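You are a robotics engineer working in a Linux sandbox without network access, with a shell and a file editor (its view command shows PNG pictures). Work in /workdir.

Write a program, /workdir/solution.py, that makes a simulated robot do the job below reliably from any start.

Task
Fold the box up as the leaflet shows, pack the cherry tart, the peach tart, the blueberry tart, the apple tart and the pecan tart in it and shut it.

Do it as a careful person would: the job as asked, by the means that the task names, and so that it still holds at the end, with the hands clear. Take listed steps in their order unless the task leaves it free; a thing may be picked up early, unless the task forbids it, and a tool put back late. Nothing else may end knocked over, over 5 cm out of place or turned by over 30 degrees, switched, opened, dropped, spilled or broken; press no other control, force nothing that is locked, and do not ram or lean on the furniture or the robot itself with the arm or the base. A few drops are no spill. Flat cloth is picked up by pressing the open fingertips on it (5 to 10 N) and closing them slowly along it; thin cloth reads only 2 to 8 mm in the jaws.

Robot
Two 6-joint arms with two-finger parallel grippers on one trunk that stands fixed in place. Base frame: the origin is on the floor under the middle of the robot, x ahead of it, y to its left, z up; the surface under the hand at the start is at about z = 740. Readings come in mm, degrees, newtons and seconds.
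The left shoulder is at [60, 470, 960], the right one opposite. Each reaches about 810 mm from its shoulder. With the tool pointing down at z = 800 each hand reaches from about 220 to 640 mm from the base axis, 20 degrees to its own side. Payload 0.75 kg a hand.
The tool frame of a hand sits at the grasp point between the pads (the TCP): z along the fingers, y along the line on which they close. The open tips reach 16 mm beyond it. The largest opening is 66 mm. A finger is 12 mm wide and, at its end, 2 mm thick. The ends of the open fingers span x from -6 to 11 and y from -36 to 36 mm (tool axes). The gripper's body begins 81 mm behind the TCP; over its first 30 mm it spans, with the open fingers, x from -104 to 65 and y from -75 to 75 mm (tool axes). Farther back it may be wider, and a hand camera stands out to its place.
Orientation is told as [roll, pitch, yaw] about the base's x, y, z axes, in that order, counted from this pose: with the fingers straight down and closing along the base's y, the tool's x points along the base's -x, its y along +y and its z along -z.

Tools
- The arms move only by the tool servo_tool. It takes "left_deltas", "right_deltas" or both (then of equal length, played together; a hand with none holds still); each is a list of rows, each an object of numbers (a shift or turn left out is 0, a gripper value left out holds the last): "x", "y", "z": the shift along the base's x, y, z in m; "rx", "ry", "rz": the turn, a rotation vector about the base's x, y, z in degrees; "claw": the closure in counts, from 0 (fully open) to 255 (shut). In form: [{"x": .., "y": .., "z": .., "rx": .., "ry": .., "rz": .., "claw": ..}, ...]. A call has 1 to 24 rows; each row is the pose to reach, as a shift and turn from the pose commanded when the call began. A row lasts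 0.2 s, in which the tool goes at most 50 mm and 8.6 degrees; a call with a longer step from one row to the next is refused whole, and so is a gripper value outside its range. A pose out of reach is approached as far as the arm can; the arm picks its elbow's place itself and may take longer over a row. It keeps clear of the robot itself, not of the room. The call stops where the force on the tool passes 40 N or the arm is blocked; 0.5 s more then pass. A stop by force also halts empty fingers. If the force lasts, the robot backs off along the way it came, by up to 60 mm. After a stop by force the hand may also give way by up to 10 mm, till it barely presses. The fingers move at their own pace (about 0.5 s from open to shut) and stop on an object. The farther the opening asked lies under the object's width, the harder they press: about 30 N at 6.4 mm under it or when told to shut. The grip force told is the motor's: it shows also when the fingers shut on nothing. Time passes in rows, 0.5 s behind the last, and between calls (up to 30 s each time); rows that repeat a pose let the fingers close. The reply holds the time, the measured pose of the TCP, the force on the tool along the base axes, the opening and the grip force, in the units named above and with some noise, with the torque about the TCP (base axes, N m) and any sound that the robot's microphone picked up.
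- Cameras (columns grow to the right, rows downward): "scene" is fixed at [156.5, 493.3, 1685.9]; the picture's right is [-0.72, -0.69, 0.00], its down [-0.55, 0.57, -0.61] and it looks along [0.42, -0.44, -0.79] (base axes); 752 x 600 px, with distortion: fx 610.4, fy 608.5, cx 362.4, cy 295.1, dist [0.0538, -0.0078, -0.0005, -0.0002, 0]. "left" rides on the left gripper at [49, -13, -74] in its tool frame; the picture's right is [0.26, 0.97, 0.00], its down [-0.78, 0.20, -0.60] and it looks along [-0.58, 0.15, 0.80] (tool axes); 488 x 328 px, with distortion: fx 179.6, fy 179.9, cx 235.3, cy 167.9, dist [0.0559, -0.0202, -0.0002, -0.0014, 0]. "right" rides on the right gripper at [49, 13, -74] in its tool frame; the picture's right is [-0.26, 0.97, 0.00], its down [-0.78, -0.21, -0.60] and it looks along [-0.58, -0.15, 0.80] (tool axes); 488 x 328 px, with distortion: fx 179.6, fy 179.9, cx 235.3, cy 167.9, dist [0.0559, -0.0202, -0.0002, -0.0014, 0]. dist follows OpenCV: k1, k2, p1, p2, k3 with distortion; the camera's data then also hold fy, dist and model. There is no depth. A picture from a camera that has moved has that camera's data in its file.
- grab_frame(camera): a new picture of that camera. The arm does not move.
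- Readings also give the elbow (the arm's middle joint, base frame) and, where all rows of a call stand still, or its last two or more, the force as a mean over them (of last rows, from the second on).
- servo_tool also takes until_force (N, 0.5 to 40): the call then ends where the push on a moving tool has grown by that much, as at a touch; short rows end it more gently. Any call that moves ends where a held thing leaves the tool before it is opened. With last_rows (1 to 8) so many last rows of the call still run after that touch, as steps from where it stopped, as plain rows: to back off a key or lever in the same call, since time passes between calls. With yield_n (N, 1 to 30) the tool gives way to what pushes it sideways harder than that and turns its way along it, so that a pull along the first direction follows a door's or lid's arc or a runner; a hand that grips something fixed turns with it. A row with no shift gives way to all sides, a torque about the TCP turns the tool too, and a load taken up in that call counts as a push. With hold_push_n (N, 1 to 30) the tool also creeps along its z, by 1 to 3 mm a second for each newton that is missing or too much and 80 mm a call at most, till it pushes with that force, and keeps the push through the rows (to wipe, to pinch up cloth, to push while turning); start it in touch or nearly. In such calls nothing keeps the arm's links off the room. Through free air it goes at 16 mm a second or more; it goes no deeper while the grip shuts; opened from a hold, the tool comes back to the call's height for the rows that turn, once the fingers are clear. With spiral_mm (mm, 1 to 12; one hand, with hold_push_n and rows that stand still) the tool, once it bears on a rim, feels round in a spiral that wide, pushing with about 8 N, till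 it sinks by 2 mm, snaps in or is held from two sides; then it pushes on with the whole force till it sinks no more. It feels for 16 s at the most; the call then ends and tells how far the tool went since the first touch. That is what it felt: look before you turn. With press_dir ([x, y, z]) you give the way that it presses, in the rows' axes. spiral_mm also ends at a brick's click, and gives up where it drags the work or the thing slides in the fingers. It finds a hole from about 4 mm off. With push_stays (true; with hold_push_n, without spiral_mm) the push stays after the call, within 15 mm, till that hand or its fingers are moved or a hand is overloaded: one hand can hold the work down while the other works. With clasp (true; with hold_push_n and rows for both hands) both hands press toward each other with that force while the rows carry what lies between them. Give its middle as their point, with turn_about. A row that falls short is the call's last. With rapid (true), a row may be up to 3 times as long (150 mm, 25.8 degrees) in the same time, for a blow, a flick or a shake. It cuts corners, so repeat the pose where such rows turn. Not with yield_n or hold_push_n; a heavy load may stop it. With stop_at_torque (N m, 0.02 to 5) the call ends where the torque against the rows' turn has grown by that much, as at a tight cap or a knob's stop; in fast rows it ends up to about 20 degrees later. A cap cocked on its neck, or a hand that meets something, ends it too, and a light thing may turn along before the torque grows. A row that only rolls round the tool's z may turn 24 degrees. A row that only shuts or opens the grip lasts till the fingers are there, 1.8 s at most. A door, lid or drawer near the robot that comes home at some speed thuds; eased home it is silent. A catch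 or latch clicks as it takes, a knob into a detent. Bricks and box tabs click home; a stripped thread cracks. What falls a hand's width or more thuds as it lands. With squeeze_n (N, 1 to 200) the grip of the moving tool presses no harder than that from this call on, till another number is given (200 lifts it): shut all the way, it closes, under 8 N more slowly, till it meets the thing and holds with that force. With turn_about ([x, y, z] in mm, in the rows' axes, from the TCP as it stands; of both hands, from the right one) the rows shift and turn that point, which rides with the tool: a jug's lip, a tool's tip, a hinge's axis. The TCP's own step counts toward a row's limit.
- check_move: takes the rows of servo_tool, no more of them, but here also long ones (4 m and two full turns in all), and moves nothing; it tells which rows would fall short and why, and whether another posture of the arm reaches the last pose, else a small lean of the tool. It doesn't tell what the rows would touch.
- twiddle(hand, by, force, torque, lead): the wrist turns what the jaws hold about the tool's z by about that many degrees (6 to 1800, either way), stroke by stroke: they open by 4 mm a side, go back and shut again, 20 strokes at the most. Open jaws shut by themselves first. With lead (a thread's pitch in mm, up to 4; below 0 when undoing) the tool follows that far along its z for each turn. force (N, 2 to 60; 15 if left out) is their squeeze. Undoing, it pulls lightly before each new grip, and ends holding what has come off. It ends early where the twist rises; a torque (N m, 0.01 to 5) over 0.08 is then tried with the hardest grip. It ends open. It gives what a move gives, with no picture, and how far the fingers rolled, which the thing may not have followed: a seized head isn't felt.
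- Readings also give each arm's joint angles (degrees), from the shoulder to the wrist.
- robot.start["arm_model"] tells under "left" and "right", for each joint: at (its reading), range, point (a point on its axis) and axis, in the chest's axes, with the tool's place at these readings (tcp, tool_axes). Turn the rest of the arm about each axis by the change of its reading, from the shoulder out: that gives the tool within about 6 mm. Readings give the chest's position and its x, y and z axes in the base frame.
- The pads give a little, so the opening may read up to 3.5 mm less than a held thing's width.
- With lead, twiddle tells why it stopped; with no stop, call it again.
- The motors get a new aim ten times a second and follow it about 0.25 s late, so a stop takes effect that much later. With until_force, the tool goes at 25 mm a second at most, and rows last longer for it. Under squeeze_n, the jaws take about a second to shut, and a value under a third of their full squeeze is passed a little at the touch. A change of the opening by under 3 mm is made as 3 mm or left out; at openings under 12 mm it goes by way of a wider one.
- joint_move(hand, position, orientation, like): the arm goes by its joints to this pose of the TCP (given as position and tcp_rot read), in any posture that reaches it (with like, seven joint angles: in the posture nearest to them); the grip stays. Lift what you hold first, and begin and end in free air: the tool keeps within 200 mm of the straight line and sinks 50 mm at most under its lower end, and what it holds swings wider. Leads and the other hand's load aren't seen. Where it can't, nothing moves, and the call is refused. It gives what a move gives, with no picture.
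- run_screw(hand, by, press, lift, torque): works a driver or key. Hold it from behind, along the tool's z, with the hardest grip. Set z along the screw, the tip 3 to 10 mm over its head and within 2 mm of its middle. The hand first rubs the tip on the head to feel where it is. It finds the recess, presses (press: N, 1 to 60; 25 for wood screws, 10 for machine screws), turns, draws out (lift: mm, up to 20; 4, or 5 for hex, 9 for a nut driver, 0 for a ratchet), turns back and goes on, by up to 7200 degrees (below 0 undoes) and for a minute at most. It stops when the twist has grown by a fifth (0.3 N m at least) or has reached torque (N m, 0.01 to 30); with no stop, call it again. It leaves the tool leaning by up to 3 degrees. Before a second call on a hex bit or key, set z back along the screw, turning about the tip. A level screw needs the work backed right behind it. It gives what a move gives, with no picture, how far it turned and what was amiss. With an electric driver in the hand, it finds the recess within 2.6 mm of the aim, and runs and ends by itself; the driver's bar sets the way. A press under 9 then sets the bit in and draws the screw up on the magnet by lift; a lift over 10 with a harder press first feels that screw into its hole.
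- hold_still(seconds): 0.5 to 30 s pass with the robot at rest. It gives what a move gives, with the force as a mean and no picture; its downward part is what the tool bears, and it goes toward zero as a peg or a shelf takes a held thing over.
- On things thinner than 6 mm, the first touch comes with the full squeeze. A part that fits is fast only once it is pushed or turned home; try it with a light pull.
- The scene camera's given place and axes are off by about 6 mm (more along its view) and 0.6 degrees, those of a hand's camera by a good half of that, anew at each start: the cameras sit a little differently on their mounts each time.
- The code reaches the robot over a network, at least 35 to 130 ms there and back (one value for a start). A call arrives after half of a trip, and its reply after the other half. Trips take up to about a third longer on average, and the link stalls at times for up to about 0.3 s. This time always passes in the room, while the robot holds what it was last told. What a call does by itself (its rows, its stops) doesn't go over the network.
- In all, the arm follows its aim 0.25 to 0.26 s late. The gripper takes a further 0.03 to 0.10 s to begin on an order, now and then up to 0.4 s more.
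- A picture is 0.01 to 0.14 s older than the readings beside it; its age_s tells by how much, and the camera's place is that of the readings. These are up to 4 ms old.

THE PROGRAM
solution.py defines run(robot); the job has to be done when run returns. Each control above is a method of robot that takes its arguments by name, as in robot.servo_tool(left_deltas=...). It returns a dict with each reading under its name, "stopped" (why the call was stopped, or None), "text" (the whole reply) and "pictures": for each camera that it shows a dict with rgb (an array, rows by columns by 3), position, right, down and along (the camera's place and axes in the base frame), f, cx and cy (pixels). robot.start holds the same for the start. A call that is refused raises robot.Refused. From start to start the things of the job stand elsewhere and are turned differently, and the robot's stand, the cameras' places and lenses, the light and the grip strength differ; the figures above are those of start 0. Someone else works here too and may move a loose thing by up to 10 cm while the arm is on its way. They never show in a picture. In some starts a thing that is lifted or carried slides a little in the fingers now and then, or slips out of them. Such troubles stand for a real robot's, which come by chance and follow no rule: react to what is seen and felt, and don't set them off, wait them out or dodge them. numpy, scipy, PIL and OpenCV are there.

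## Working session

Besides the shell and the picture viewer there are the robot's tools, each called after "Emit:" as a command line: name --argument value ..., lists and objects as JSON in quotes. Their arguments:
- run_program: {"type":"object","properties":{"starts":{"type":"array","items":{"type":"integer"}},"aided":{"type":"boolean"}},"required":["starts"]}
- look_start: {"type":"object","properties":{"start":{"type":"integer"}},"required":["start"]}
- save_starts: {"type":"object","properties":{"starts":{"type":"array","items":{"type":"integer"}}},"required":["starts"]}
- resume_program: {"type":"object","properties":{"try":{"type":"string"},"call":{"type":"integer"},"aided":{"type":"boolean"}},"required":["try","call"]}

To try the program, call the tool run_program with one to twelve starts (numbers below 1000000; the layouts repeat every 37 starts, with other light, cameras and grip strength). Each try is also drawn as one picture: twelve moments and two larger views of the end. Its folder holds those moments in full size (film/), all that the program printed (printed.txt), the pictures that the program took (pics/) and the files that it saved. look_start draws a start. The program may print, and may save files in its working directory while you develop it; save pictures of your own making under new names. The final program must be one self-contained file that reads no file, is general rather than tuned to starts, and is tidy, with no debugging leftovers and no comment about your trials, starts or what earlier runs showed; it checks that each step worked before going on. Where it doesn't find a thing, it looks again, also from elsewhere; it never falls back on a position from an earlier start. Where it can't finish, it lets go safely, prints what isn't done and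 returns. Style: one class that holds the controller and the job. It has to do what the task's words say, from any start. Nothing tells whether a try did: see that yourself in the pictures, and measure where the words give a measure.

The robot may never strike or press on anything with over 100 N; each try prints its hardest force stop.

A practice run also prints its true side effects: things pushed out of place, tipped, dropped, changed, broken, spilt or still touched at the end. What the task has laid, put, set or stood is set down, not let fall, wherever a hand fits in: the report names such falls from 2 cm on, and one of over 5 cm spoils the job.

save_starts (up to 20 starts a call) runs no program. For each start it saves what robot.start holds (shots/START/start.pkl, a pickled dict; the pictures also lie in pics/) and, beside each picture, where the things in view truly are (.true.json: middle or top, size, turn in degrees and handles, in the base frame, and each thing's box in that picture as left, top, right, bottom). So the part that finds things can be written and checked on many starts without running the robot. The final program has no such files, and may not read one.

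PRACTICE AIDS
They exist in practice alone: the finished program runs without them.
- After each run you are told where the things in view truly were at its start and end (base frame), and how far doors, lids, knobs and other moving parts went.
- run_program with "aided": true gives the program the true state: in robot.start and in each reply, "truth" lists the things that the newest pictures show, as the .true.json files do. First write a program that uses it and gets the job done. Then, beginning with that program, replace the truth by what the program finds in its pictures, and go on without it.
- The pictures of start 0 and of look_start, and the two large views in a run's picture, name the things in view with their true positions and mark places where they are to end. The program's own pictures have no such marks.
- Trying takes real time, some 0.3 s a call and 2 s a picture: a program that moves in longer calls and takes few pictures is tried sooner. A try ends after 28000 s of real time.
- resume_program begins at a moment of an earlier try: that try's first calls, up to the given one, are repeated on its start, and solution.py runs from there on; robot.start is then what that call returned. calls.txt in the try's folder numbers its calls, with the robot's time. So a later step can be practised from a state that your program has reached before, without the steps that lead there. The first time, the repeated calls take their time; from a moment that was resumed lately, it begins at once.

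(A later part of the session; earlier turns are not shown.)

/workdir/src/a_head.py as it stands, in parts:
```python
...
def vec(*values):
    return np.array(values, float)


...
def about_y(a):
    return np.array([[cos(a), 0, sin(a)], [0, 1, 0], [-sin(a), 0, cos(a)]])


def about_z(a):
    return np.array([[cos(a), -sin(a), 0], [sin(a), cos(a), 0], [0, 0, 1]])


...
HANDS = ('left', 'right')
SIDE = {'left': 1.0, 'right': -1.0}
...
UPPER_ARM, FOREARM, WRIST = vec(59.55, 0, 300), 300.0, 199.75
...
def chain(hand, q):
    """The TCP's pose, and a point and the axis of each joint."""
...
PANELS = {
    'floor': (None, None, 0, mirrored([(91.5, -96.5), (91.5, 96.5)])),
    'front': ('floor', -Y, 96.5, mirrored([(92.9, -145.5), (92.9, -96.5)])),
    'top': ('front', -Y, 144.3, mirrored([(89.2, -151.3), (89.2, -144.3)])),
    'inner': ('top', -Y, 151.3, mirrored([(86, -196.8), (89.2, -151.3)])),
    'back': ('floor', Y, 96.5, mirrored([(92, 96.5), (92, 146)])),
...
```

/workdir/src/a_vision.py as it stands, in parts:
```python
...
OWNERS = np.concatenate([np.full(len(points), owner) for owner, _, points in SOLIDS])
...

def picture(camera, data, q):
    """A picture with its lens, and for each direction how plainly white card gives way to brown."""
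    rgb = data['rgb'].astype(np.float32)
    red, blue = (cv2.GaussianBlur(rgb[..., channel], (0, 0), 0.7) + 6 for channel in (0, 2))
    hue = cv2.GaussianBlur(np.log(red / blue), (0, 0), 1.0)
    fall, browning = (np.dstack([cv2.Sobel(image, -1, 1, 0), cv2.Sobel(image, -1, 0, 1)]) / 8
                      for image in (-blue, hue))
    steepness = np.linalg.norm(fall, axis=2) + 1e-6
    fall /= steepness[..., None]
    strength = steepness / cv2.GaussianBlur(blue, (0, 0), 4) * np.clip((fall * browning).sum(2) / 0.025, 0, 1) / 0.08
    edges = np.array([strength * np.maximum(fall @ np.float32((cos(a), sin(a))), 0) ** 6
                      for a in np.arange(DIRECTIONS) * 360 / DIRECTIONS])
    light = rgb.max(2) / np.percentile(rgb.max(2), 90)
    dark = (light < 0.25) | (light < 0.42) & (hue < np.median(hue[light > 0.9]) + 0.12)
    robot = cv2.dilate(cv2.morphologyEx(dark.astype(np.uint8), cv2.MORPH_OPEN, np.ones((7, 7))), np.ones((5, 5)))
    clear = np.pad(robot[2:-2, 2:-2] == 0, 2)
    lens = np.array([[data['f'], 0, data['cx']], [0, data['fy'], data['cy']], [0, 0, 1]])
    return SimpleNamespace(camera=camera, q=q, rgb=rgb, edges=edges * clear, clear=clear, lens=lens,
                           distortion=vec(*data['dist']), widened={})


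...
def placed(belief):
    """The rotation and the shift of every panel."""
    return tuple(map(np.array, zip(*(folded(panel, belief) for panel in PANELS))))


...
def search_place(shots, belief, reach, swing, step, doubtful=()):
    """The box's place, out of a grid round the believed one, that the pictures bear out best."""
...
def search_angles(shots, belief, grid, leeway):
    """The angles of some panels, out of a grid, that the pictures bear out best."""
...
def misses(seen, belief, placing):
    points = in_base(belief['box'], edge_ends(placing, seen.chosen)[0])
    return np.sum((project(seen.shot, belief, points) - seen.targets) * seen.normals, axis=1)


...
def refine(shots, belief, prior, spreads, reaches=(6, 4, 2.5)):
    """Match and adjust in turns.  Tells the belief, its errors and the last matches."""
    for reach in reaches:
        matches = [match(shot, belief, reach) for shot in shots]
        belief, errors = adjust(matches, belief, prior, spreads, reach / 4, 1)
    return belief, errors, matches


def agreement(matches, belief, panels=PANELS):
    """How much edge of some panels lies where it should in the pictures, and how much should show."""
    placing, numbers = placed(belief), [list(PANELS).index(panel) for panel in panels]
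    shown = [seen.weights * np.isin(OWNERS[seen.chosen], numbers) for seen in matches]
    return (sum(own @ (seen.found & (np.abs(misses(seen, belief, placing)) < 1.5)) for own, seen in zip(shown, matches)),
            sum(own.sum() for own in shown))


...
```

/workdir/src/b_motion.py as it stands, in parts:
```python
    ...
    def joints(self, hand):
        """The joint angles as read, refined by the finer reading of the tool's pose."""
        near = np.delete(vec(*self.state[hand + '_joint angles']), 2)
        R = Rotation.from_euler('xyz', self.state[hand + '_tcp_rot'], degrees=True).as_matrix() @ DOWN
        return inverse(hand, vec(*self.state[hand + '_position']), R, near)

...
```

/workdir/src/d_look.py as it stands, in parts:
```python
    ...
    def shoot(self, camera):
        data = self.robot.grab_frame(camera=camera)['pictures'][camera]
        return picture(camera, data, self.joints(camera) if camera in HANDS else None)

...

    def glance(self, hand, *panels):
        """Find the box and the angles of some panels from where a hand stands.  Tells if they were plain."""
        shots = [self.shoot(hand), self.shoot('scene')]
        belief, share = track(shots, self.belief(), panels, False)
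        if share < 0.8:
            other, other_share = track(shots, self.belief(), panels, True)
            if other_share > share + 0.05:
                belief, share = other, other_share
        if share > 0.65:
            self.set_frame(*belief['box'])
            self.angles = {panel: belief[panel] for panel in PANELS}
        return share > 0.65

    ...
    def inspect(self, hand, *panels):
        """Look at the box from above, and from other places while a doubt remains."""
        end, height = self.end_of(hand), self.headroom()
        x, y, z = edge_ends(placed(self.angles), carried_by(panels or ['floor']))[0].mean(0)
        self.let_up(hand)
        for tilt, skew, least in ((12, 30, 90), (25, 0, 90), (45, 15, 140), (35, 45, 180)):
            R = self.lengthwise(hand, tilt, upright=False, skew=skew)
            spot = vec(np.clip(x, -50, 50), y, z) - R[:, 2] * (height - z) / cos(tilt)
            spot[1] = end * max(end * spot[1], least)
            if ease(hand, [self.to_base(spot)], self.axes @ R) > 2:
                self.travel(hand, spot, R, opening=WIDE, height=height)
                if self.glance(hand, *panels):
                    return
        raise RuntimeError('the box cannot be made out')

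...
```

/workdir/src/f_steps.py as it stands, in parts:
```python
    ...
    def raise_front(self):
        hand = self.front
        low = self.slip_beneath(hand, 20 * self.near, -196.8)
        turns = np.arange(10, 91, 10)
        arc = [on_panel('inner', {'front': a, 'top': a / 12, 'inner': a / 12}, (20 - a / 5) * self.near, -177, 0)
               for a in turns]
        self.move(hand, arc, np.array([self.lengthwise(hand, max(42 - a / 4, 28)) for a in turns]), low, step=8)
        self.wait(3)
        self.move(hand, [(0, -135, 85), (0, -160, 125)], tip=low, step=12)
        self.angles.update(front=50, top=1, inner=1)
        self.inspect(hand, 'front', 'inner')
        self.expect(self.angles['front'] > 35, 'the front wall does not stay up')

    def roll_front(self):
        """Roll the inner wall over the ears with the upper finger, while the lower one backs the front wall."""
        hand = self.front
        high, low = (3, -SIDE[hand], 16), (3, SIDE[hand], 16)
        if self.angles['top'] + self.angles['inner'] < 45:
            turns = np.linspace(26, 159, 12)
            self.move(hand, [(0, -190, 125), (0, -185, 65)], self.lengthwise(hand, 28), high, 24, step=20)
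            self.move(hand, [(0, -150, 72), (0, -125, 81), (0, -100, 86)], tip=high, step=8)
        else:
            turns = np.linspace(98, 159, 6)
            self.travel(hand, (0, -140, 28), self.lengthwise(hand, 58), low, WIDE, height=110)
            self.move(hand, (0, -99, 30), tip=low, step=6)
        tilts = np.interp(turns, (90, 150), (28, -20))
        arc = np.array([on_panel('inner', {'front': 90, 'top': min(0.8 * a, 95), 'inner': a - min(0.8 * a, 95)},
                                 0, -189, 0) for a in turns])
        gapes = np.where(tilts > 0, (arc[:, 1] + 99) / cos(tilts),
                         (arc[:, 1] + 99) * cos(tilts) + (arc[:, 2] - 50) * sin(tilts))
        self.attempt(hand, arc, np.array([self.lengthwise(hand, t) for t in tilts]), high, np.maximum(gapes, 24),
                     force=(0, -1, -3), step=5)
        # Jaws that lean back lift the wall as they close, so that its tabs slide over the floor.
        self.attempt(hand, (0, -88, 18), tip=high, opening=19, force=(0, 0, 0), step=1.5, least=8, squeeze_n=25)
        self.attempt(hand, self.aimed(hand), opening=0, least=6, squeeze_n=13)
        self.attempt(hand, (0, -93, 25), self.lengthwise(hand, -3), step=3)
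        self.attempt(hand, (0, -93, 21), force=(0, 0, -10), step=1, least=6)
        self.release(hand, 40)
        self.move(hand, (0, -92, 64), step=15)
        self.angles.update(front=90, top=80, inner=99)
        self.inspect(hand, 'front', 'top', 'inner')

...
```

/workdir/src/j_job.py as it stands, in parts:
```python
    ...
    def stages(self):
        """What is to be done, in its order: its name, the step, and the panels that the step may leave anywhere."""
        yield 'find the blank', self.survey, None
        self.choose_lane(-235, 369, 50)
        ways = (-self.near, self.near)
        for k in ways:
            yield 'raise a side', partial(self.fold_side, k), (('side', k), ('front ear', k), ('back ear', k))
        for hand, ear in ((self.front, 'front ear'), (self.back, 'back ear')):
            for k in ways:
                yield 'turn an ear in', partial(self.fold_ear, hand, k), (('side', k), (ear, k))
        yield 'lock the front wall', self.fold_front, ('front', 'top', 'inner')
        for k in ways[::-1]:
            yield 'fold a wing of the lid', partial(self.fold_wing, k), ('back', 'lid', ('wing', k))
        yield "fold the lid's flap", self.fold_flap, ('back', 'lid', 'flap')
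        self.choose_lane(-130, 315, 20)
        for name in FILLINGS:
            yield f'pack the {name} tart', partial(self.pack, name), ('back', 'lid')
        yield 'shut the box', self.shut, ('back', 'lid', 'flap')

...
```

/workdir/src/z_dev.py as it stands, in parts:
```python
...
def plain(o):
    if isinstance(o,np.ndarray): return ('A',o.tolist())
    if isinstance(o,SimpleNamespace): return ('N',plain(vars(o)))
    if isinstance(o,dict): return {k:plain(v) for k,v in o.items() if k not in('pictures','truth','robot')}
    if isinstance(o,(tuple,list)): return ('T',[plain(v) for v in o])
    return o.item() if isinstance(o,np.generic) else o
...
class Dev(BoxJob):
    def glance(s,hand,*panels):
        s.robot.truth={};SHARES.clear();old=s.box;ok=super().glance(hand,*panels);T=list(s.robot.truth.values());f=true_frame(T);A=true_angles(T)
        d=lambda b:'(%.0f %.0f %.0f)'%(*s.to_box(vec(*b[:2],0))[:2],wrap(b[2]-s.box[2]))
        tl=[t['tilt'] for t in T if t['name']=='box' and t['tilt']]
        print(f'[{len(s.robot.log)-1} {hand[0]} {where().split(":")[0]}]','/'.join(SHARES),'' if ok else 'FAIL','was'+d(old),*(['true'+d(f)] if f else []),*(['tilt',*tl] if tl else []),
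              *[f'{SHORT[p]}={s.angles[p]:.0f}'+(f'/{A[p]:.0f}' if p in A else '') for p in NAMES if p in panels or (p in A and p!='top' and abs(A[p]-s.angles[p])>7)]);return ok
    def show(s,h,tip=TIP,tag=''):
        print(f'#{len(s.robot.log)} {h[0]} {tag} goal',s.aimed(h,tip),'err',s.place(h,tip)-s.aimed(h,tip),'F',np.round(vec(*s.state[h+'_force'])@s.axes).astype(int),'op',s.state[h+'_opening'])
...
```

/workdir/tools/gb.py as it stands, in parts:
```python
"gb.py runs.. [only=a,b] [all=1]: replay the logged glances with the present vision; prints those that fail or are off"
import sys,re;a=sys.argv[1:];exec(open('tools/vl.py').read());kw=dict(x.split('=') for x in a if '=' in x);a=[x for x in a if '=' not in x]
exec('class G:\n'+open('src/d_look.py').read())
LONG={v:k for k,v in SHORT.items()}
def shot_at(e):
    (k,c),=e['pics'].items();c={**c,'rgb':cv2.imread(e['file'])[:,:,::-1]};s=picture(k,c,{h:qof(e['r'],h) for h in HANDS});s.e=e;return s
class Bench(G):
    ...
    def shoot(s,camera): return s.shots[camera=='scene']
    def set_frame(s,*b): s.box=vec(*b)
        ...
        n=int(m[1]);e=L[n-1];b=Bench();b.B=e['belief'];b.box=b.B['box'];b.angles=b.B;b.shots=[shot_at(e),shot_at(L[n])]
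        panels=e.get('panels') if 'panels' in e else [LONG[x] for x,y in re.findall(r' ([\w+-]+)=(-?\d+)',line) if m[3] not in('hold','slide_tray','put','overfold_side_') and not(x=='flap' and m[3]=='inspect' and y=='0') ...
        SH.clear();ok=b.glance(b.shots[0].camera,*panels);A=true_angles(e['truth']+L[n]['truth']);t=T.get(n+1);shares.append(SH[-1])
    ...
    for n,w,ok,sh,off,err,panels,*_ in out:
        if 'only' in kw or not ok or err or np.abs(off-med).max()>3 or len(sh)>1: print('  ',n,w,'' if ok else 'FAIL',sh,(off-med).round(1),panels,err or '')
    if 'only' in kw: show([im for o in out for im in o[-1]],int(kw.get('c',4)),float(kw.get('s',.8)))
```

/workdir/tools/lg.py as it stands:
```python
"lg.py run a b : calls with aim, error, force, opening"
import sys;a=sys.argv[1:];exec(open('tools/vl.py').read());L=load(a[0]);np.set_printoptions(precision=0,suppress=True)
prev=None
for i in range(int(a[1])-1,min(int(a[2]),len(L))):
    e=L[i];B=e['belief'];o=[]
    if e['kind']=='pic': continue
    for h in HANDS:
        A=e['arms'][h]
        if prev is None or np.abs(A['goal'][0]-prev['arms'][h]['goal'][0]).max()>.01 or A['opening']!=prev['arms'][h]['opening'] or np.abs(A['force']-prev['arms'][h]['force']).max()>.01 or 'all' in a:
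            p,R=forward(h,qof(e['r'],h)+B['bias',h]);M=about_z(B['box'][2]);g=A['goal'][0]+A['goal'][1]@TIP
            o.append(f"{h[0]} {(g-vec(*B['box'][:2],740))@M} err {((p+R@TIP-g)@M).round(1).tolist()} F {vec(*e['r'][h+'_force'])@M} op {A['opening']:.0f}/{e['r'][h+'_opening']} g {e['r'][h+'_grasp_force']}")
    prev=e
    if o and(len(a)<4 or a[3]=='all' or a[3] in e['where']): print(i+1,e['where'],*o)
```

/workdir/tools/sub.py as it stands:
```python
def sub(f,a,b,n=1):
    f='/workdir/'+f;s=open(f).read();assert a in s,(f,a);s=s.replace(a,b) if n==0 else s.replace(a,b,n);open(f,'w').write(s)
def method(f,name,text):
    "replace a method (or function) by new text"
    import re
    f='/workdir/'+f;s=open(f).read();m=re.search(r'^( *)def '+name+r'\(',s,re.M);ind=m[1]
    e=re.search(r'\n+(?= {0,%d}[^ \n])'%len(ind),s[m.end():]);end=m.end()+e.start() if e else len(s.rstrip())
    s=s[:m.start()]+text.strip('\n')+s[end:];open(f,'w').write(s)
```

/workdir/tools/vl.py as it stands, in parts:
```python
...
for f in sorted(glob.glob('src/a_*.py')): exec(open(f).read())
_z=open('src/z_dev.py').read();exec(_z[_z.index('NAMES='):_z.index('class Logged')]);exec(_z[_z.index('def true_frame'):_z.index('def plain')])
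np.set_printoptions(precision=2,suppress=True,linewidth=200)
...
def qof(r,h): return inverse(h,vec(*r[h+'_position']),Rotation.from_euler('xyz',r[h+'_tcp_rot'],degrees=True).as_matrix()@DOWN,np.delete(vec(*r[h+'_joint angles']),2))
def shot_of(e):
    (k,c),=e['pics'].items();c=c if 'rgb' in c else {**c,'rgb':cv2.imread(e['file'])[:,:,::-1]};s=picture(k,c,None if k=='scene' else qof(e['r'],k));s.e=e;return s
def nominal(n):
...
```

View /workdir/v/a.png

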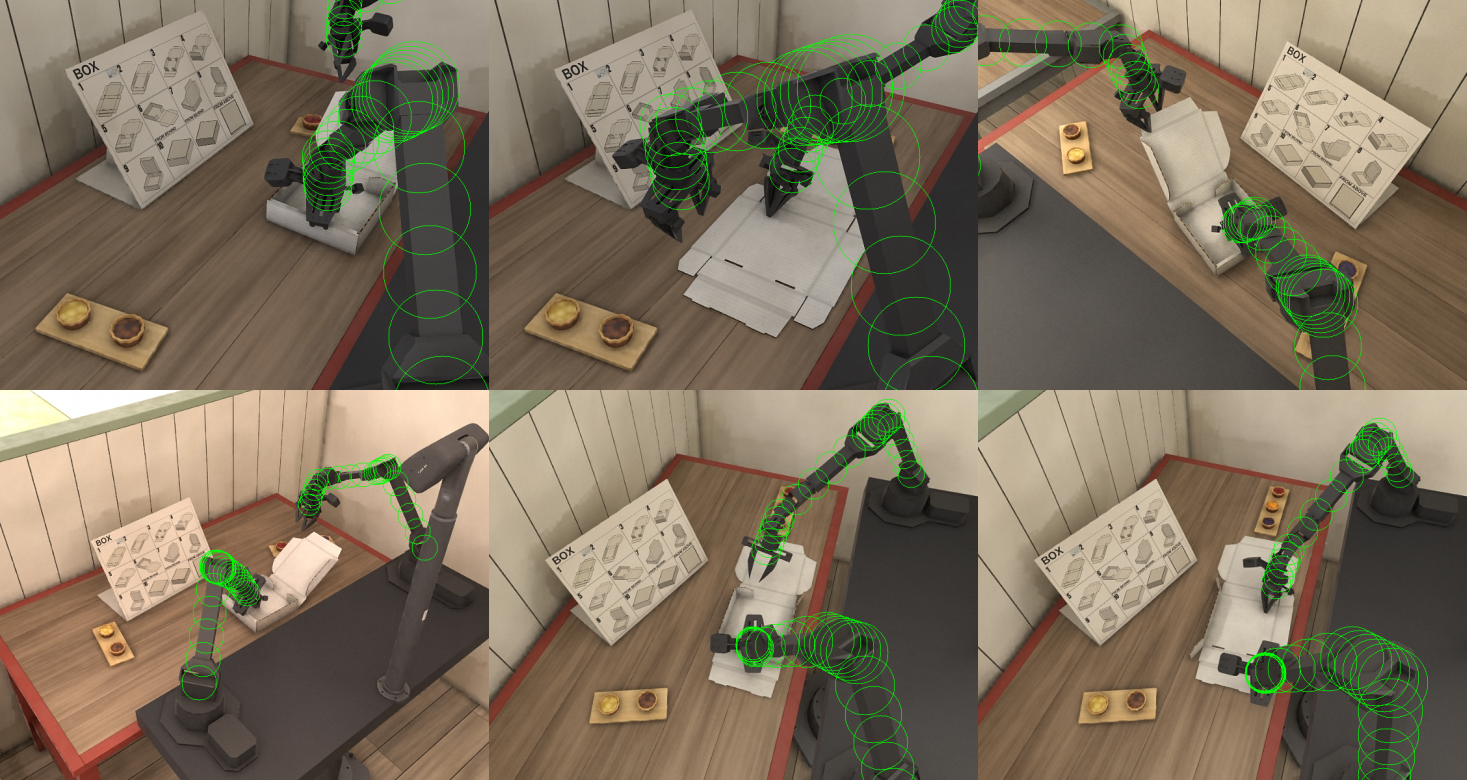

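```bash
cd /workdir && cat > /tmp/e.py <<'E'
exec(open('/workdir/tools/sub.py').read())
sub('src/a_vision.py','''def picture(camera, data, q):
''','''def arm_cover(data, joints):
    """Where the arms' links show in a picture."""
    cover = np.zeros(data['rgb'].shape[:2], np.uint8)
    for hand, q in joints.items():
        _, R, (shoulder, _, elbow, wrist, _, _), _ = chain(hand, q)
        kink = shoulder + about_z(-SIDE[hand] * q[0]) @ about_y(q[1]) @ (UPPER_ARM * Z)
        ends = np.array([shoulder, kink, elbow, wrist, wrist + 110 * R[:, 2]]) - data['position']
        balls = np.linspace(ends[:-1], ends[1:], 20).reshape(-1, 3) @ vec(data['right'], data['down'], data['along']).T
        for x, y, z in balls[balls[:, 2] > 100]:
            scale = data['f'] / z
            cv2.circle(cover, (int(data['cx'] + x * scale), int(data['cy'] + y * scale)), int(40 * scale), 1, -1)
    return cover


def picture(camera, data, joints):
''')
sub('src/a_vision.py','''    clear = np.pad(robot[2:-2, 2:-2] == 0, 2)
''','''    if camera not in HANDS:
        robot |= arm_cover(data, joints)
    clear = np.pad(robot[2:-2, 2:-2] == 0, 2)
''')
sub('src/a_vision.py','camera=camera, q=q,','camera=camera, q=joints.get(camera),')
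sub('src/d_look.py',"self.joints(camera) if camera in HANDS else None)","{hand: self.joints(hand) for hand in HANDS})")
sub('tools/vl.py',"None if k=='scene' else qof(e['r'],k))","{h:qof(e['r'],h) for h in HANDS})")
E
python3 /tmp/e.py; (python3 tools/gb.py 061_start8 061_start3 060_start0 > /tmp/g0 & python3 tools/gb.py 061_start4 061_start23 060_start16 > /tmp/g1; wait); cat /tmp/g0 /tmp/g1
```

```text
061_start8 75 glances; share q10/q50 [0.37 0.9 ] s/glance 1.51
   311 fold_ear FAIL [0.6 0.6] [ 0.7 -1.5  0. ] ['BE-'] 
   315 inspect  [0.78 0.78] [ 0.2 -1.1  0. ] ['BE-'] 
   325 fold_ear FAIL [0.63 0.63] [-0.2 -1.4 -0. ] ['BE+'] 
   471 take FAIL [0.15 0.2 ] [-1.2  0.7  0.1] ['back', 'lid'] 
   477 inspect FAIL [0.45 0.46] [-1.6  1.1 -0.2] ['back', 'lid'] 
   480 inspect FAIL [0.37 0.37] [-1.6  1.1 -0.2] ['back', 'lid'] 
   483 inspect FAIL [0.23 0.65] [-1.6  1.3  0. ] ['back', 'lid'] 
   486 inspect  [0.78 0.8 ] [ 0.5 -1.2  0. ] ['back', 'lid'] 
   507 take FAIL [0.15 0.22] [-1.4  0.7  0. ] ['back', 'lid'] 
   513 inspect FAIL [0.43 0.43] [-1.8  0.7  0. ] ['back', 'lid'] 
   516 inspect FAIL [0.38 0.37] [-1.8  0.7  0. ] ['back', 'lid'] 
   519 inspect FAIL [0.1  0.17] [-2.   0.9 -0.2] ['back', 'lid'] 
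   556 take FAIL [0.1 0.2] [-0.7  0.3 -0.1] ['back', 'lid'] 
   562 inspect FAIL [0.49 0.48] [-0.9  0.7 -0.1] ['back', 'lid'] 
   565 inspect FAIL [0.37 0.36] [-0.9  0.7 -0.1] ['back', 'lid'] 
   568 inspect FAIL [0.19 0.19] [-0.9  0.7 -0.1] ['back', 'lid'] 
   592 take FAIL [0.2  0.24] [-1.6  0.7 -0. ] ['back', 'lid'] 
   598 inspect FAIL [0.49 0.48] [-2.   0.9 -0.2] ['back', 'lid'] 
   601 inspect FAIL [0.39 0.39] [-2.   0.9 -0.2] ['back', 'lid'] 
   604 inspect  [0.17 0.68] [-0.   0.8  0.2] ['back', 'lid'] 
061_start3 55 glances; share q10/q50 [0.8  0.95] s/glance 1.25
   69 inspect  [0.26 0.99] [ 0.3  0.7 -0.1] [] 
   117 hold  [0.98] [ 3.5 -3.3 -0.1] [] 
   202 hold  [0.97] [ 3.5 -3.4 -0. ] [] 
   239 flatten_ear  [0.86] [-1.2  0.5  0. ] ['S+', 'FE+'] {'S+': (3, 18)}
   273 hold  [0.96] [ 3.9 -3.2  0.1] [] 
   318 hold  [0.94] [ 3.9 -3.7 -0.2] [] 
   362 fold_ear  [0.73 0.73] [ 0.4 -1.9 -0.1] ['BE-'] 
   365 fold_ear  [0.85] [-0.2 -3.5 -0.1] [] 
   372 fold_ear  [0.78 0.78] [ 0.1 -1.9 -0.1] ['BE+'] 
   418 inspect  [0.97] [ 0.3  1.5 -0. ] ['front', 'top', 'inner'] {'inner': (98, 108)}
   428 inspect FAIL [0.57 0.61] [ 0.3  1.5 -0. ] ['front', 'top', 'inner'] {'front': (89, 52), 'inner': (90, 64)}
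   436 inspect  [0.85] [ 0.4  2.5 -0.3] ['front', 'top', 'inner'] {'inner': (103, 64)}
   440 hold  [0.82] [ 3.7 -4.  -0.4] [] 
   459 inspect  [0.16 0.91] [-0.8  5.1  0.1] ['front', 'top', 'inner'] {'inner': (107, 64)}
   468 inspect  [0.8  0.83] [0.2 2.9 0. ] ['front', 'top', 'inner'] {'inner': (105, 64)}
   471 hold  [0.68 0.69] [ 0.3 -1.3  0.1] [] 
   494 inspect  [0.19 0.9 ] [-0.4  4.1  0.2] ['front', 'top', 'inner'] {'inner': (116, 61)}
   502 inspect  [0.85] [ 0.2  3.  -0.1] ['front', 'top', 'inner'] {'front': (48, 44), 'inner': (121, 61)}
   506 hold  [0.76 0.69] [ 4.1 -1.8 -0.5] [] 
   527 inspect  [0.29 0.73] [-1.8  6.9  0. ] ['front', 'top', 'inner'] {'front': (39, 42), 'inner': (110, 65)}
060_start0 60 glances; share q10/q50 [0.56 0.9 ] s/glance 1.24
   129 overfold_side  [0.96] [ 0.1 -0.1 -0.2] ['S-', 'FE-', 'BE-'] {'FE-': (4, -16)}
   290 fold_ear  [0.73 0.73] [-0.5 -0.3  0. ] ['BE-'] 
   300 fold_ear  [0.76 0.75] [-0.2 -0.2  0.1] ['BE+'] 
   321 hold FAIL [0.64 0.63] [ 1.3 -5.8 -0.7] [] 
   325 inspect FAIL [0.6 0.6] [ 1.5 -6.3 -0.6] [] 
   328 inspect  [0.65 0.65] [-1.2  2.1  0.4] [] 
   337 raise_front FAIL [0.61 0.61] [-1.3  0.6  0.3] ['front'] 
   340 inspect FAIL [0.32 0.32] [-1.3  0.6  0.3] ['front'] 
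   343 inspect  [0.68 0.68] [-0.2  1.5  0. ] ['front'] 
   367 inspect  [0.87] [ 0.   1.  -0.2] ['front', 'top', 'inner'] {'inner': (88, 93)}
   382 inspect FAIL [0.24 0.12] [-0.8 -1.9 -0.6] ['top'] 
   386 slip_beneath FAIL [0.17 0.17] [ 0.   1.3 -0. ] ['top'] 
   399 hold FAIL [0.59 0.59] [1.7 3.6 0.5] [] 
   403 inspect FAIL [0.23 0.1 ] [2.  4.1 0.8] ['top'] 
   406 inspect FAIL [0.2 0.2] [2.3 4.4 0.9] ['top'] 
   438 inspect  [0.79 0.8 ] [ 1.3  1.3 -0.1] ['top', 'back', 'lid', 'W+'] 
   453 inspect FAIL [0.17 0.1 ] [-0.4 -2.  -0.4] ['top'] 
   517 inspect  [0.16 0.89] [0.3 0.4 0.1] ['top', 'inner'] {'inner': (20, 94)}
061_start4 65 glances; share q10/q50 [0.84 0.92] s/glance 0.73
   266 fold_ear  [0.69 0.69] [ 0.1 -1.1 -0. ] ['FE-'] 
   413 inspect  [0.86] [ 0.9 -0.2 -0.1] ['back', 'lid', 'W-'] {'lid': (7, 4)}
   522 inspect  [0.72 0.79] [ 0.8 -0.5  0. ] ['back', 'lid', 'W+'] {'back': (46, 54), 'lid': (15, 4)}
061_start23 70 glances; share q10/q50 [0.8  0.87] s/glance 0.87
   158 inspect  [0.2  0.94] [ 0.7 -0.2  0. ] ['S-', 'FE-', 'BE-'] 
   220 overfold_side  [0.91] [ 0.8  0.1 -0.2] ['S-', 'FE-', 'BE-'] {'FE-': (-10, -22)}
   450 slide_tray  [0.77 0.77] [-0.4  1.4  0.3] [] 
   511 slide_tray  [0.79 0.8 ] [-1.1  1.2  0.1] [] 
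   533 take  [0.74 0.74] [ 0.2 -0.7  0.1] ['back', 'lid'] 
   556 inspect  [0.61 0.78] [0.4 0.7 0. ] ['back', 'lid', 'W-'] {'back': (43, 52), 'lid': (18, 6)}
   588 slide_tray  [0.79 0.79] [-0.9  1.3 -0.1] [] 
   670 put  [0.73 0.73] [-0.   1.6 -0.2] [] 
   687 put  [0.75 0.75] [-0.   0.9 -0.1] [] 
060_start16 63 glances; share q10/q50 [0.62 0.9 ] s/glance 1.28
   149 overfold_side  [0.92] [-0.1  0.5 -0. ] ['S-', 'FE-', 'BE-'] {'FE-': (2, -32)}
   155 slide_blank  [0.35 0.99] [-0.2 -0.7  0.1] ['FE-'] 
   162 slide_blank  [0.44 0.85] [1.  0.9 0.1] ['FE-'] 
   174 inspect  [0.29 0.98] [ 0.2 -0.8 -0. ] ['FE-'] 
   240 slide_blank  [0.3  0.95] [ 0.1 -0.7  0.1] ['FE-'] 
   247 slide_blank FAIL [0.35 0.34] [ 0.5 -1.  -0.2] ['FE-'] {'FE-': (3, -32)}
   270 fold_ear FAIL [0.5 0.5] [ 0.5  0.8 -0. ] ['FE-'] {'FE-': (3, -32)}
   339 hold FAIL [0.58 0.58] [ 2.2 -3.5 -1.5] [] 
   343 inspect FAIL [0.59 0.56] [ 2.7 -4.1 -1.3] [] 
   346 inspect FAIL [0.62 0.61] [ 3.2 -4.3 -1.5] [] 
   349 inspect FAIL [0.64 0.64] [ 3.3 -4.6 -1.5] [] 
   352 inspect  [0.71 0.71] [-2.3 -0.1  0.6] [] 
   361 raise_front FAIL [0.49 0.49] [-2.2 -1.   0.5] ['front'] 
   364 inspect FAIL [0.19 0.19] [-2.2 -1.   0.5] ['front'] 
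   391 inspect  [0.93] [0.2 1.5 0. ] ['front', 'top', 'inner'] {'inner': (88, 96)}
   398 slide_tray  [0.8 0.8] [-0.7  0.9 -0.1] [] 
   406 inspect  [0.93] [ 0.   1.7 -0.1] ['top', 'inner'] {'inner': (87, 96)}
   410 slip_beneath FAIL [0.57 0.64] [0.1 1.8 0. ] ['top', 'inner'] {'inner': (88, 96)}
   423 hold  [0.68 0.68] [ 0.1 -0.8  0. ] [] 
   440 turn_wing  [0.93] [-0.3  0.5 -0. ] ['top', 'inner', 'back', 'lid', 'W+'] {'inner': (86, 96)}
   454 inspect  [0.84] [0.3 2.3 0. ] ['top', 'inner', 'back', 'lid', 'W+'] {'inner': (86, 96)}
   469 inspect  [0.89] [ 0.1  1.2 -0.1] ['top', 'inner'] {'inner': (87, 97)}
   480 take  [0.71 0.77] [-0.4  1.   0. ] ['top', 'inner', 'back', 'lid'] 
   490 turn_wing  [0.86] [-0.6  0.1 -0. ] ['top', 'inner', 'back', 'lid', 'W-'] {'inner': (86, 97)}
   504 inspect  [0.8] [0.7 2.3 0.1] ['top', 'inner', 'back', 'lid', 'W-'] {'inner': (86, 97)}
   509 take  [0.81] [-0.5  1.2 -0. ] ['top', 'inner', 'back', 'lid'] {'inner': (86, 97)}
   518 fold_flap  [0.85] [ 0.3  0.7 -0. ] ['top', 'inner', 'back', 'lid', 'flap'] {'inner': (86, 97)}
   525 slide_tray  [0.74 0.74] [-0.7  1.1  0.1] [] 
   533 inspect  [0.85] [ 0.5  1.1 -0. ] ['top', 'inner'] {'inner': (87, 97)}
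   638 inspect  [0.83] [ 1.2  1.3 -0.1] ['top', 'inner', 'back', 'lid'] {'inner': (87, 97), 'lid': (90, 94)}
```

```bash
cd /workdir && python3 tools/gb.py 061_start8 only=471,477,480,311 s=0.78 c=4 && cp v/a.png v/b.png && python3 tools/gb.py 061_start3 only=239,362,436,459 s=0.78 c=4
```

```text
061_start8 4 glances; share q10/q50 [0.25 0.42] s/glance 3.96
   311 fold_ear FAIL [0.6 0.6] [ 2.1 -2.4  0.1] ['BE-'] 
   471 take FAIL [0.15 0.2 ] [ 0.2 -0.2  0.2] ['back', 'lid'] 
   477 inspect FAIL [0.45 0.46] [-0.2  0.2 -0.1] ['back', 'lid'] 
   480 inspect FAIL [0.37 0.37] [-0.2  0.2 -0.1] ['back', 'lid'] 
061_start3 4 glances; share q10/q50 [0.77 0.86] s/glance 2.36
   239 flatten_ear  [0.86] [-1. -1.  0.] ['S+', 'FE+'] {'S+': (3, 18)}
   362 fold_ear  [0.73 0.73] [ 0.6 -3.4 -0. ] ['BE-'] 
   436 inspect  [0.85] [ 0.6  1.  -0.2] ['front', 'top', 'inner'] {'inner': (103, 64)}
   459 inspect  [0.16 0.91] [-0.6  3.6  0.1] ['front', 'top', 'inner'] {'inner': (107, 64)}
```

View /workdir/v/b.png

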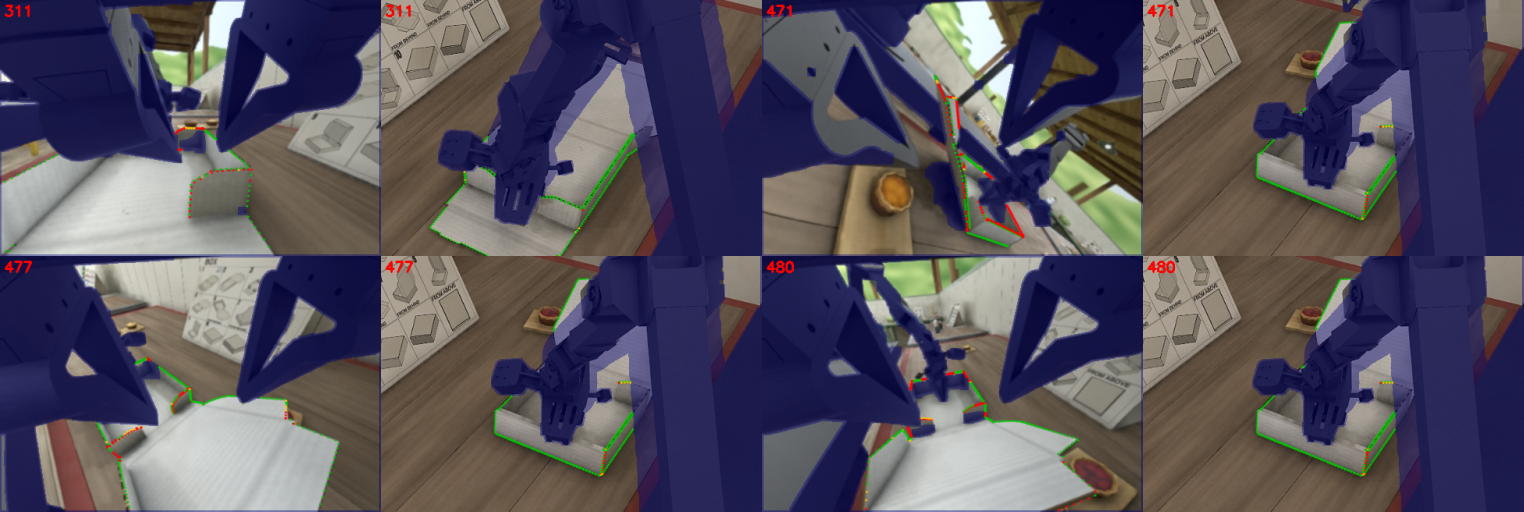

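View /workdir/v/a.png

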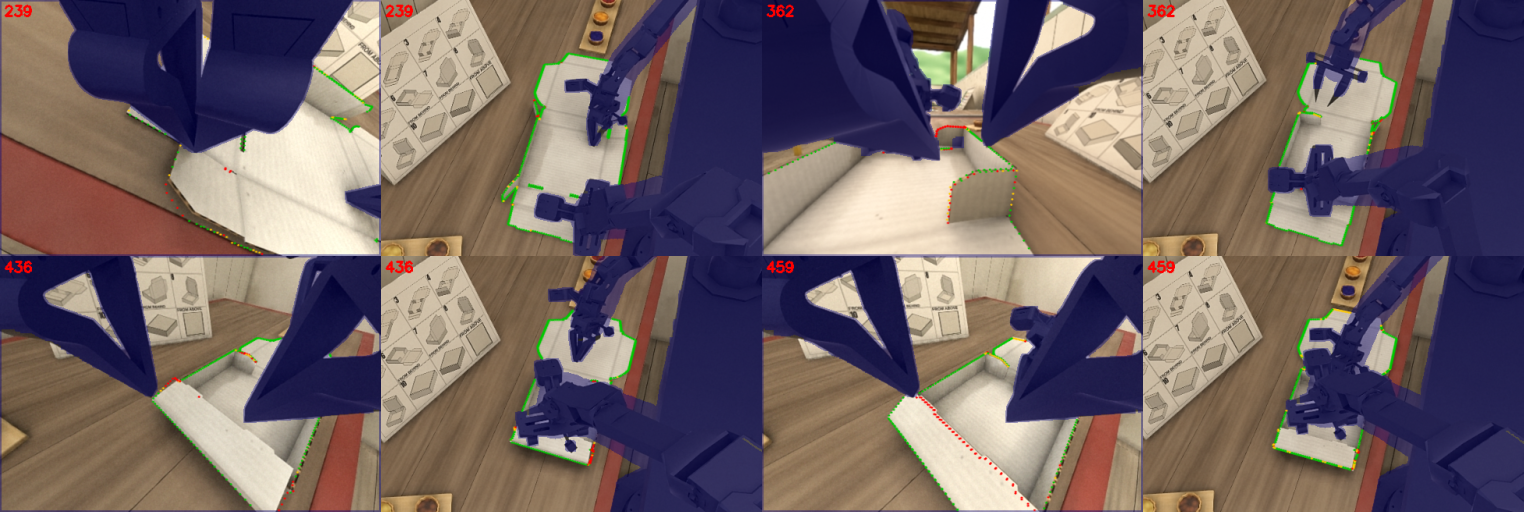

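```bash
cd /workdir && cat > /tmp/e.py <<'E'
exec(open('/workdir/tools/sub.py').read())
method('src/a_vision.py','carried_by','''
def hangs_from(panel, panels):
    """Whether a panel is one of some panels or hangs from one of them."""
    return panel is not None and (panel in panels or hangs_from(PANELS[panel][0], panels))


def carried_by(panels):
    """Which samples move with some panels."""
    return np.array([hangs_from(panel, panels) for panel in PANELS])[OWNERS]
''')
method('src/a_vision.py','agreement','''
def agreement(matches, belief, panels=('floor',)):
    """How much edge that moves with some panels lies where it should in the pictures, and how much should show."""
    placing, counted = placed(belief), carried_by(panels)
    shown = [seen.weights * counted[seen.chosen] for seen in matches]
    good = [seen.found & (np.abs(misses(seen, belief, placing)) < 1.5) for seen in matches]
    return sum(map(np.dot, shown, good)), sum(map(np.sum, shown))
''')
method('src/a_vision.py','track','''
def guesses(shots, prior, panels):
    """Beliefs to start a fit from, ever farther from what was believed before."""
    belief, _ = search_place(shots, prior, 15, 5, 3, panels)
    yield belief
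    if panels:
        yield nudged(shots, belief, panels)
    belief, _ = search_place(shots, prior, 120, 40, 8, panels)
    for panel in panels:
        linked = [other for other in panels if hangs_from(other, [panel])][:2]
        belief = search_angles(shots, belief, {other: np.arange(-40.0, 121, 10) for other in linked}, 7)
    yield nudged(shots, belief, panels)


def nudged(shots, belief, panels):
    for panel in panels:
        belief = search_angles(shots, belief, {panel: belief[panel] + vec(0, -4, 4, -8, 8, -12, 12)}, 3)
    return belief


def track(shots, prior, panels):
    """What new pictures tell of the box's place and of some panels, and the share of its edges that agree."""
    spreads = {panel: 10 if panel in panels else 2 for panel in PANELS if panel in panels or prior[panel]}
    spreads['box'] = vec(10, 10, 4)
    for shot in shots:
        spreads.update({('bias', shot.camera): vec(0.05, 0.08, 0.1, 0.1, 0.15, 0.2)} if shot.camera in HANDS else
                       {('mount', shot.camera): vec(1, 1, 1, 0.05, 0.05, 0.05)})
    best, best_share = prior, -1
    for number, guess in enumerate(guesses(shots, prior, panels)):
        belief, errors, matches = refine(shots, guess, guess, spreads, (8, 6, 4, 2.5))
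        good, shown = agreement(matches, belief)
        share = good / max(shown, 50) * (errors['box'].max() < 4)
        for panel in panels:
            good, shown = agreement(matches, belief, [panel])
            share -= max(0.8 - good / max(shown, 15), 0) / 2 / len(panels)
        if share > best_share + 0.03:
            best, best_share = belief, share
        if best_share > 0.8 and (number or not panels):
            break
    return best, best_share
''')
method('src/d_look.py','glance','''
    def glance(self, hand, *panels):
        """Find the box and the angles of some panels from where a hand stands.  Tells if they were plain."""
        belief, share = track([self.shoot(hand), self.shoot('scene')], self.belief(), panels)
        if share > 0.62:
            self.set_frame(*belief['box'])
            self.angles = {panel: belief[panel] for panel in PANELS}
        return share > 0.62
''')
sub('src/f_steps.py',"'front', 'top', 'inner')","'front', 'inner')",0)
sub('src/j_job.py',"('front', 'top', 'inner')","('front', 'inner')",0)
sub('tools/gb.py',"if m[3] not in('hold','slide_tray','put','overfold_side_') and","if m[3] not in('hold','slide_tray','put','slide_blank','slip_beneath') and x!='top' and not(x=='inner' and 'front=' not in line) and")
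sub('tools/gb.py',"or len(sh)>1:","or sh[-1]<.78:")
sub('src/z_dev.py',"s.robot.truth={};SHARES.clear();old=s.box;ok=super().glance(hand,*panels);","s.robot.truth={};SHARES.clear();old=s.box;ok=super().glance(hand,*panels);s.robot.log[-2]['panels']=panels;")
E
python3 /tmp/e.py; (python3 tools/gb.py 061_start8 061_start3 060_start0 > /tmp/g0 & python3 tools/gb.py 061_start4 061_start23 060_start16 > /tmp/g1; wait); cat /tmp/g0 /tmp/g1
```

```text
061_start8 75 glances; share q10/q50 [0.8 0.9] s/glance 1.04
   311 fold_ear  [0.71] [ 0.2 -1.4 -0. ] ['BE-'] 
   325 fold_ear  [0.66] [-0.1 -1.5 -0. ] ['BE+'] 
   368 inspect  [0.93] [-0.9  1.6 -0. ] ['front', 'inner'] {'inner': (109, 100)}
   378 inspect  [0.93] [-0.6  1.3 -0. ] ['front', 'inner'] {'inner': (99, 90)}
   471 take  [0.63] [-0.2  0.1  0.1] ['back', 'lid'] 
   507 take FAIL [0.61] [-1.7  0.8  0. ] ['back', 'lid'] 
   556 take FAIL [0.57] [-1.   0.4 -0.1] ['back', 'lid'] 
   592 take  [0.64] [-0.  -0.3  0. ] ['back', 'lid'] 
061_start3 55 glances; share q10/q50 [0.75 0.95] s/glance 1.36
   117 hold  [0.98] [ 3.5 -3.3 -0.1] [] 
   202 hold  [0.97] [ 3.5 -3.4 -0. ] [] 
   273 hold  [0.96] [ 3.9 -3.2  0.1] [] 
   318 hold  [0.94] [ 3.9 -3.6 -0.2] [] 
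   362 fold_ear  [0.75] [ 0.4 -1.8 -0.1] ['BE-'] 
   365 fold_ear  [0.85] [-0.2 -3.5 -0.1] [] 
   372 fold_ear  [0.76] [ 0.1 -1.9 -0.1] ['BE+'] 
   428 inspect  [0.65] [ 0.5  0.8 -0.1] ['front', 'inner'] {'inner': (112, 64)}
   436 inspect  [0.75] [ 0.4  2.5 -0.3] ['front', 'inner'] {'inner': (96, 64)}
   440 hold  [0.82] [ 3.7 -3.9 -0.4] [] 
   459 inspect  [0.76] [-0.8  5.   0.1] ['front', 'inner'] {'front': (38, 44), 'inner': (18, 64)}
   468 inspect  [0.8] [0.2 2.9 0.1] ['front', 'inner'] {'inner': (108, 64)}
   471 hold  [0.68] [ 0.3 -1.3  0.1] [] 
   494 inspect  [0.69] [-0.3  4.4  0.2] ['front', 'inner'] {'front': (39, 44), 'inner': (11, 61)}
   502 inspect  [0.85] [ 0.2  3.2 -0.1] ['front', 'inner'] {'inner': (114, 61)}
   506 hold  [0.76] [ 4.1 -1.7 -0.5] [] 
   527 inspect  [0.71] [-2.   7.2  0.1] ['front', 'inner'] {'front': (32, 42), 'inner': (28, 65)}
060_start0 60 glances; share q10/q50 [0.7 0.9] s/glance 1.09
   290 fold_ear  [0.7] [-0.5 -0.7  0. ] ['BE-'] 
   300 fold_ear  [0.72] [-0.2 -0.5  0.1] ['BE+'] 
   321 hold  [0.64] [-3.1  2.9  0.6] [] 
   325 inspect FAIL [0.6] [ 1.6 -6.6 -0.6] [] 
   328 inspect  [0.65] [-1.1  1.8  0.4] [] 
   357 inspect  [0.87] [ 0.2  1.  -0.2] ['front', 'inner'] {'inner': (109, 100)}
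   367 inspect  [0.87] [ 0.1  0.7 -0.1] ['front', 'inner'] {'inner': (99, 93)}
   399 hold FAIL [0.59] [1.7 3.3 0.6] [] 
   403 inspect FAIL [0.61] [2.1 3.8 0.8] [] 
   406 inspect  [0.67] [ 0.3  0.4 -0.1] [] 
061_start4 65 glances; share q10/q50 [0.84 0.92] s/glance 0.81
   266 fold_ear  [0.75] [ 0.1 -1.1 -0. ] ['FE-'] 
   340 inspect  [0.93] [-0.7 -1.4 -0. ] ['front', 'inner'] {'inner': (109, 99)}
   350 inspect  [0.93] [-0.5 -1.6 -0.1] ['front', 'inner'] {'inner': (99, 86)}
   413 inspect  [0.86] [ 0.9 -0.2 -0.1] ['back', 'lid', 'W-'] {'lid': (7, 4)}
   522 inspect  [0.79] [ 0.8 -0.6  0. ] ['back', 'lid', 'W+'] {'back': (46, 54), 'lid': (15, 4)}
061_start23 70 glances; share q10/q50 [0.78 0.87] s/glance 1.15
   220 overfold_side  [0.78] [ 0.9 -0.4 -0.2] ['S-', 'FE-', 'BE-'] {'FE-': (-9, -22)}
   380 fold_ear  [0.77] [-0.3 -1.3  0.1] ['BE-'] 
   433 inspect  [0.85] [-0.1  0.9  0.1] ['front', 'inner'] {'inner': (110, 100)}
   443 inspect  [0.85] [-0.4  0.8  0.2] ['front', 'inner'] {'inner': (101, 91)}
   450 slide_tray  [0.77] [-0.4  1.4  0.3] [] 
   533 take  [0.74] [ 0.2 -0.7  0.1] ['back', 'lid'] 
   556 inspect  [0.78] [0.4 0.7 0. ] ['back', 'lid', 'W-'] {'back': (43, 52), 'lid': (18, 6)}
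   670 put  [0.73] [-0.1  1.6 -0.2] [] 
   687 put  [0.75] [-0.   0.9 -0.1] [] 
060_start16 63 glances; share q10/q50 [0.74 0.9 ] s/glance 1.30
   149 overfold_side  [0.84] [-0.   0.4 -0. ] ['S-', 'FE-', 'BE-'] {'FE-': (2, -32)}
   339 hold FAIL [0.58] [ 2.2 -3.6 -1.5] [] 
   343 inspect FAIL [0.59] [ 2.7 -4.2 -1.3] [] 
   346 inspect FAIL [0.62] [ 3.2 -4.3 -1.5] [] 
   349 inspect  [0.64] [-1.   0.7  0.4] [] 
   352 inspect  [0.71] [-2.2 -0.2  0.6] [] 
   381 inspect  [0.92] [-0.   1.6  0. ] ['front', 'inner'] {'inner': (109, 100)}
   423 hold  [0.68] [ 0.2 -0.9  0. ] [] 
   480 take  [0.75] [-0.4  0.7  0. ] ['back', 'lid'] 
   504 inspect  [0.79] [ 0.2  3.2 -0.1] ['back', 'lid', 'W-'] 
   525 slide_tray  [0.74] [-0.7  1.   0.1] [] 
```

```bash
cd /workdir && python3 tools/lg.py 061_start3 441 458 | cut -c1-150
```

```text
442 hold:945 l [   2. -132.  130.] err [0.5, -1.4, -0.1] F [-4.  4. -1.] op 66/66.1 g 0.2 r [ 0. 60. 14.] err [2.2, 0.3, -2.4] F [3. 3. 3.] op 0/0.0 g
443 hold:945 r [ 0. 60.  4.] err [1.3, -0.5, 0.7] F [3. 3. 3.] op 0/0.0 g 26.8
444 hold:945 r [ 0. 60.  4.] err [2.2, 1.0, -2.1] F [-0. -1. 16.] op 0/0.0 g 25.8
445 roll_front:1177 l [  -0. -123.  138.] err [0.4, -0.8, -0.8] F [-3.  0.  1.] op 66/66.1 g 0.0
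446 roll_front:1177 l [   0. -123.   56.] err [0.2, -0.7, 1.6] F [ 3. -2.  2.] op 66/66.1 g 0.0
447 roll_front:1178 l [  0. -82.  58.] err [-0.9, -1.6, -0.0] F [ 5. -4.  4.] op 66/66.1 g 0.1
448 roll_front:1184 l [ -0. -91.  20.] err [-1.1, 11.9, 15.2] F [ 6. -4.  2.] op 35/51.7 g 0.4
450 roll_front:1187 l [ -0. -97.  21.] err [2.0, 9.8, 1.5] F [-5. 13. -6.] op 19/41.0 g 31.1
451 roll_front:1188 l [ -0. -97.  21.] err [2.3, 9.4, 1.6] F [-5. 14. -6.] op 0/41.4 g 14.8
452 roll_front:1189 l [  0. -93.  25.] err [2.7, 5.4, 0.8] F [-5. 10. -4.] op 0/42.9 g 13.2
453 roll_front:1190 l [  0. -93.  21.] err [2.4, 5.7, 3.7] F [ 4.  3. 18.] op 0/42.6 g 12.5
454 release:820 l [  2. -87.  25.] err [0.1, 0.8, 3.8] F [ 1. -3. -4.] op 40/42.6 g 12.7
456 roll_front:1192 l [ -0. -92.  64.] err [4.3, 6.6, -4.6] F [ -2.   8. -12.] op 40/42.6 g 16.4
457 inspect:904 l [ -0. -92. 130.] err [5.5, 3.5, -11.7] F [ -2.   6. -14.] op 40/43.3 g 25.9
458 inspect:904 l [  11. -111.  130.] err [0.1, -0.4, -0.2] F [-5.  5. -2.] op 66/66.1 g 0.1
```

```bash
cd /workdir && cat tools/rs.py; sed -n 415,422p runs/061_start3/calls.txt | cut -c1-150; ls dev
```

```text
"rs.py run stage : write dev/state.py with the controller's state at the start of a stage"
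import sys,glob,pickle,re
run=sorted(glob.glob('/workdir/runs/'+sys.argv[1]+'*'))[-1];L=pickle.load(open(run+'/log.pkl','rb'));k=int(sys.argv[2])
(_,n,S),=[m for m in pickle.load(open(run+'/marks.pkl','rb')) if m[0]==k]
total=len([l for l in open(run+'/calls.txt') if re.match(r'\s*\d',l)])
open('/workdir/dev/state.py','w').write(f'FIRST={k}\nLAST={sys.argv[3] if len(sys.argv)>3 else 99}\nSTATE='+repr(S)+'\n');print(run.split('/')[-1],'call',total-len(L)+n)
415 627.0 s servo_tool
416 627.8 s joint_move
417 630.4 s servo_tool
418 630.4 s grab_frame
419 630.5 s grab_frame
420 632.8 s servo_tool
421 633.5 s servo_tool
422 634.7 s servo_tool
e1.py
e2.py
e3.py
e4.py
e5.py
e6.py
e7.py
e8.py
f1.py
f2.py
f3.py
f4.py
f5.py
f6.py
f_steps_old.py
kin.py
lib0.py
lib1.py
state.py
steps.py
steps_old.py
vis.py
```

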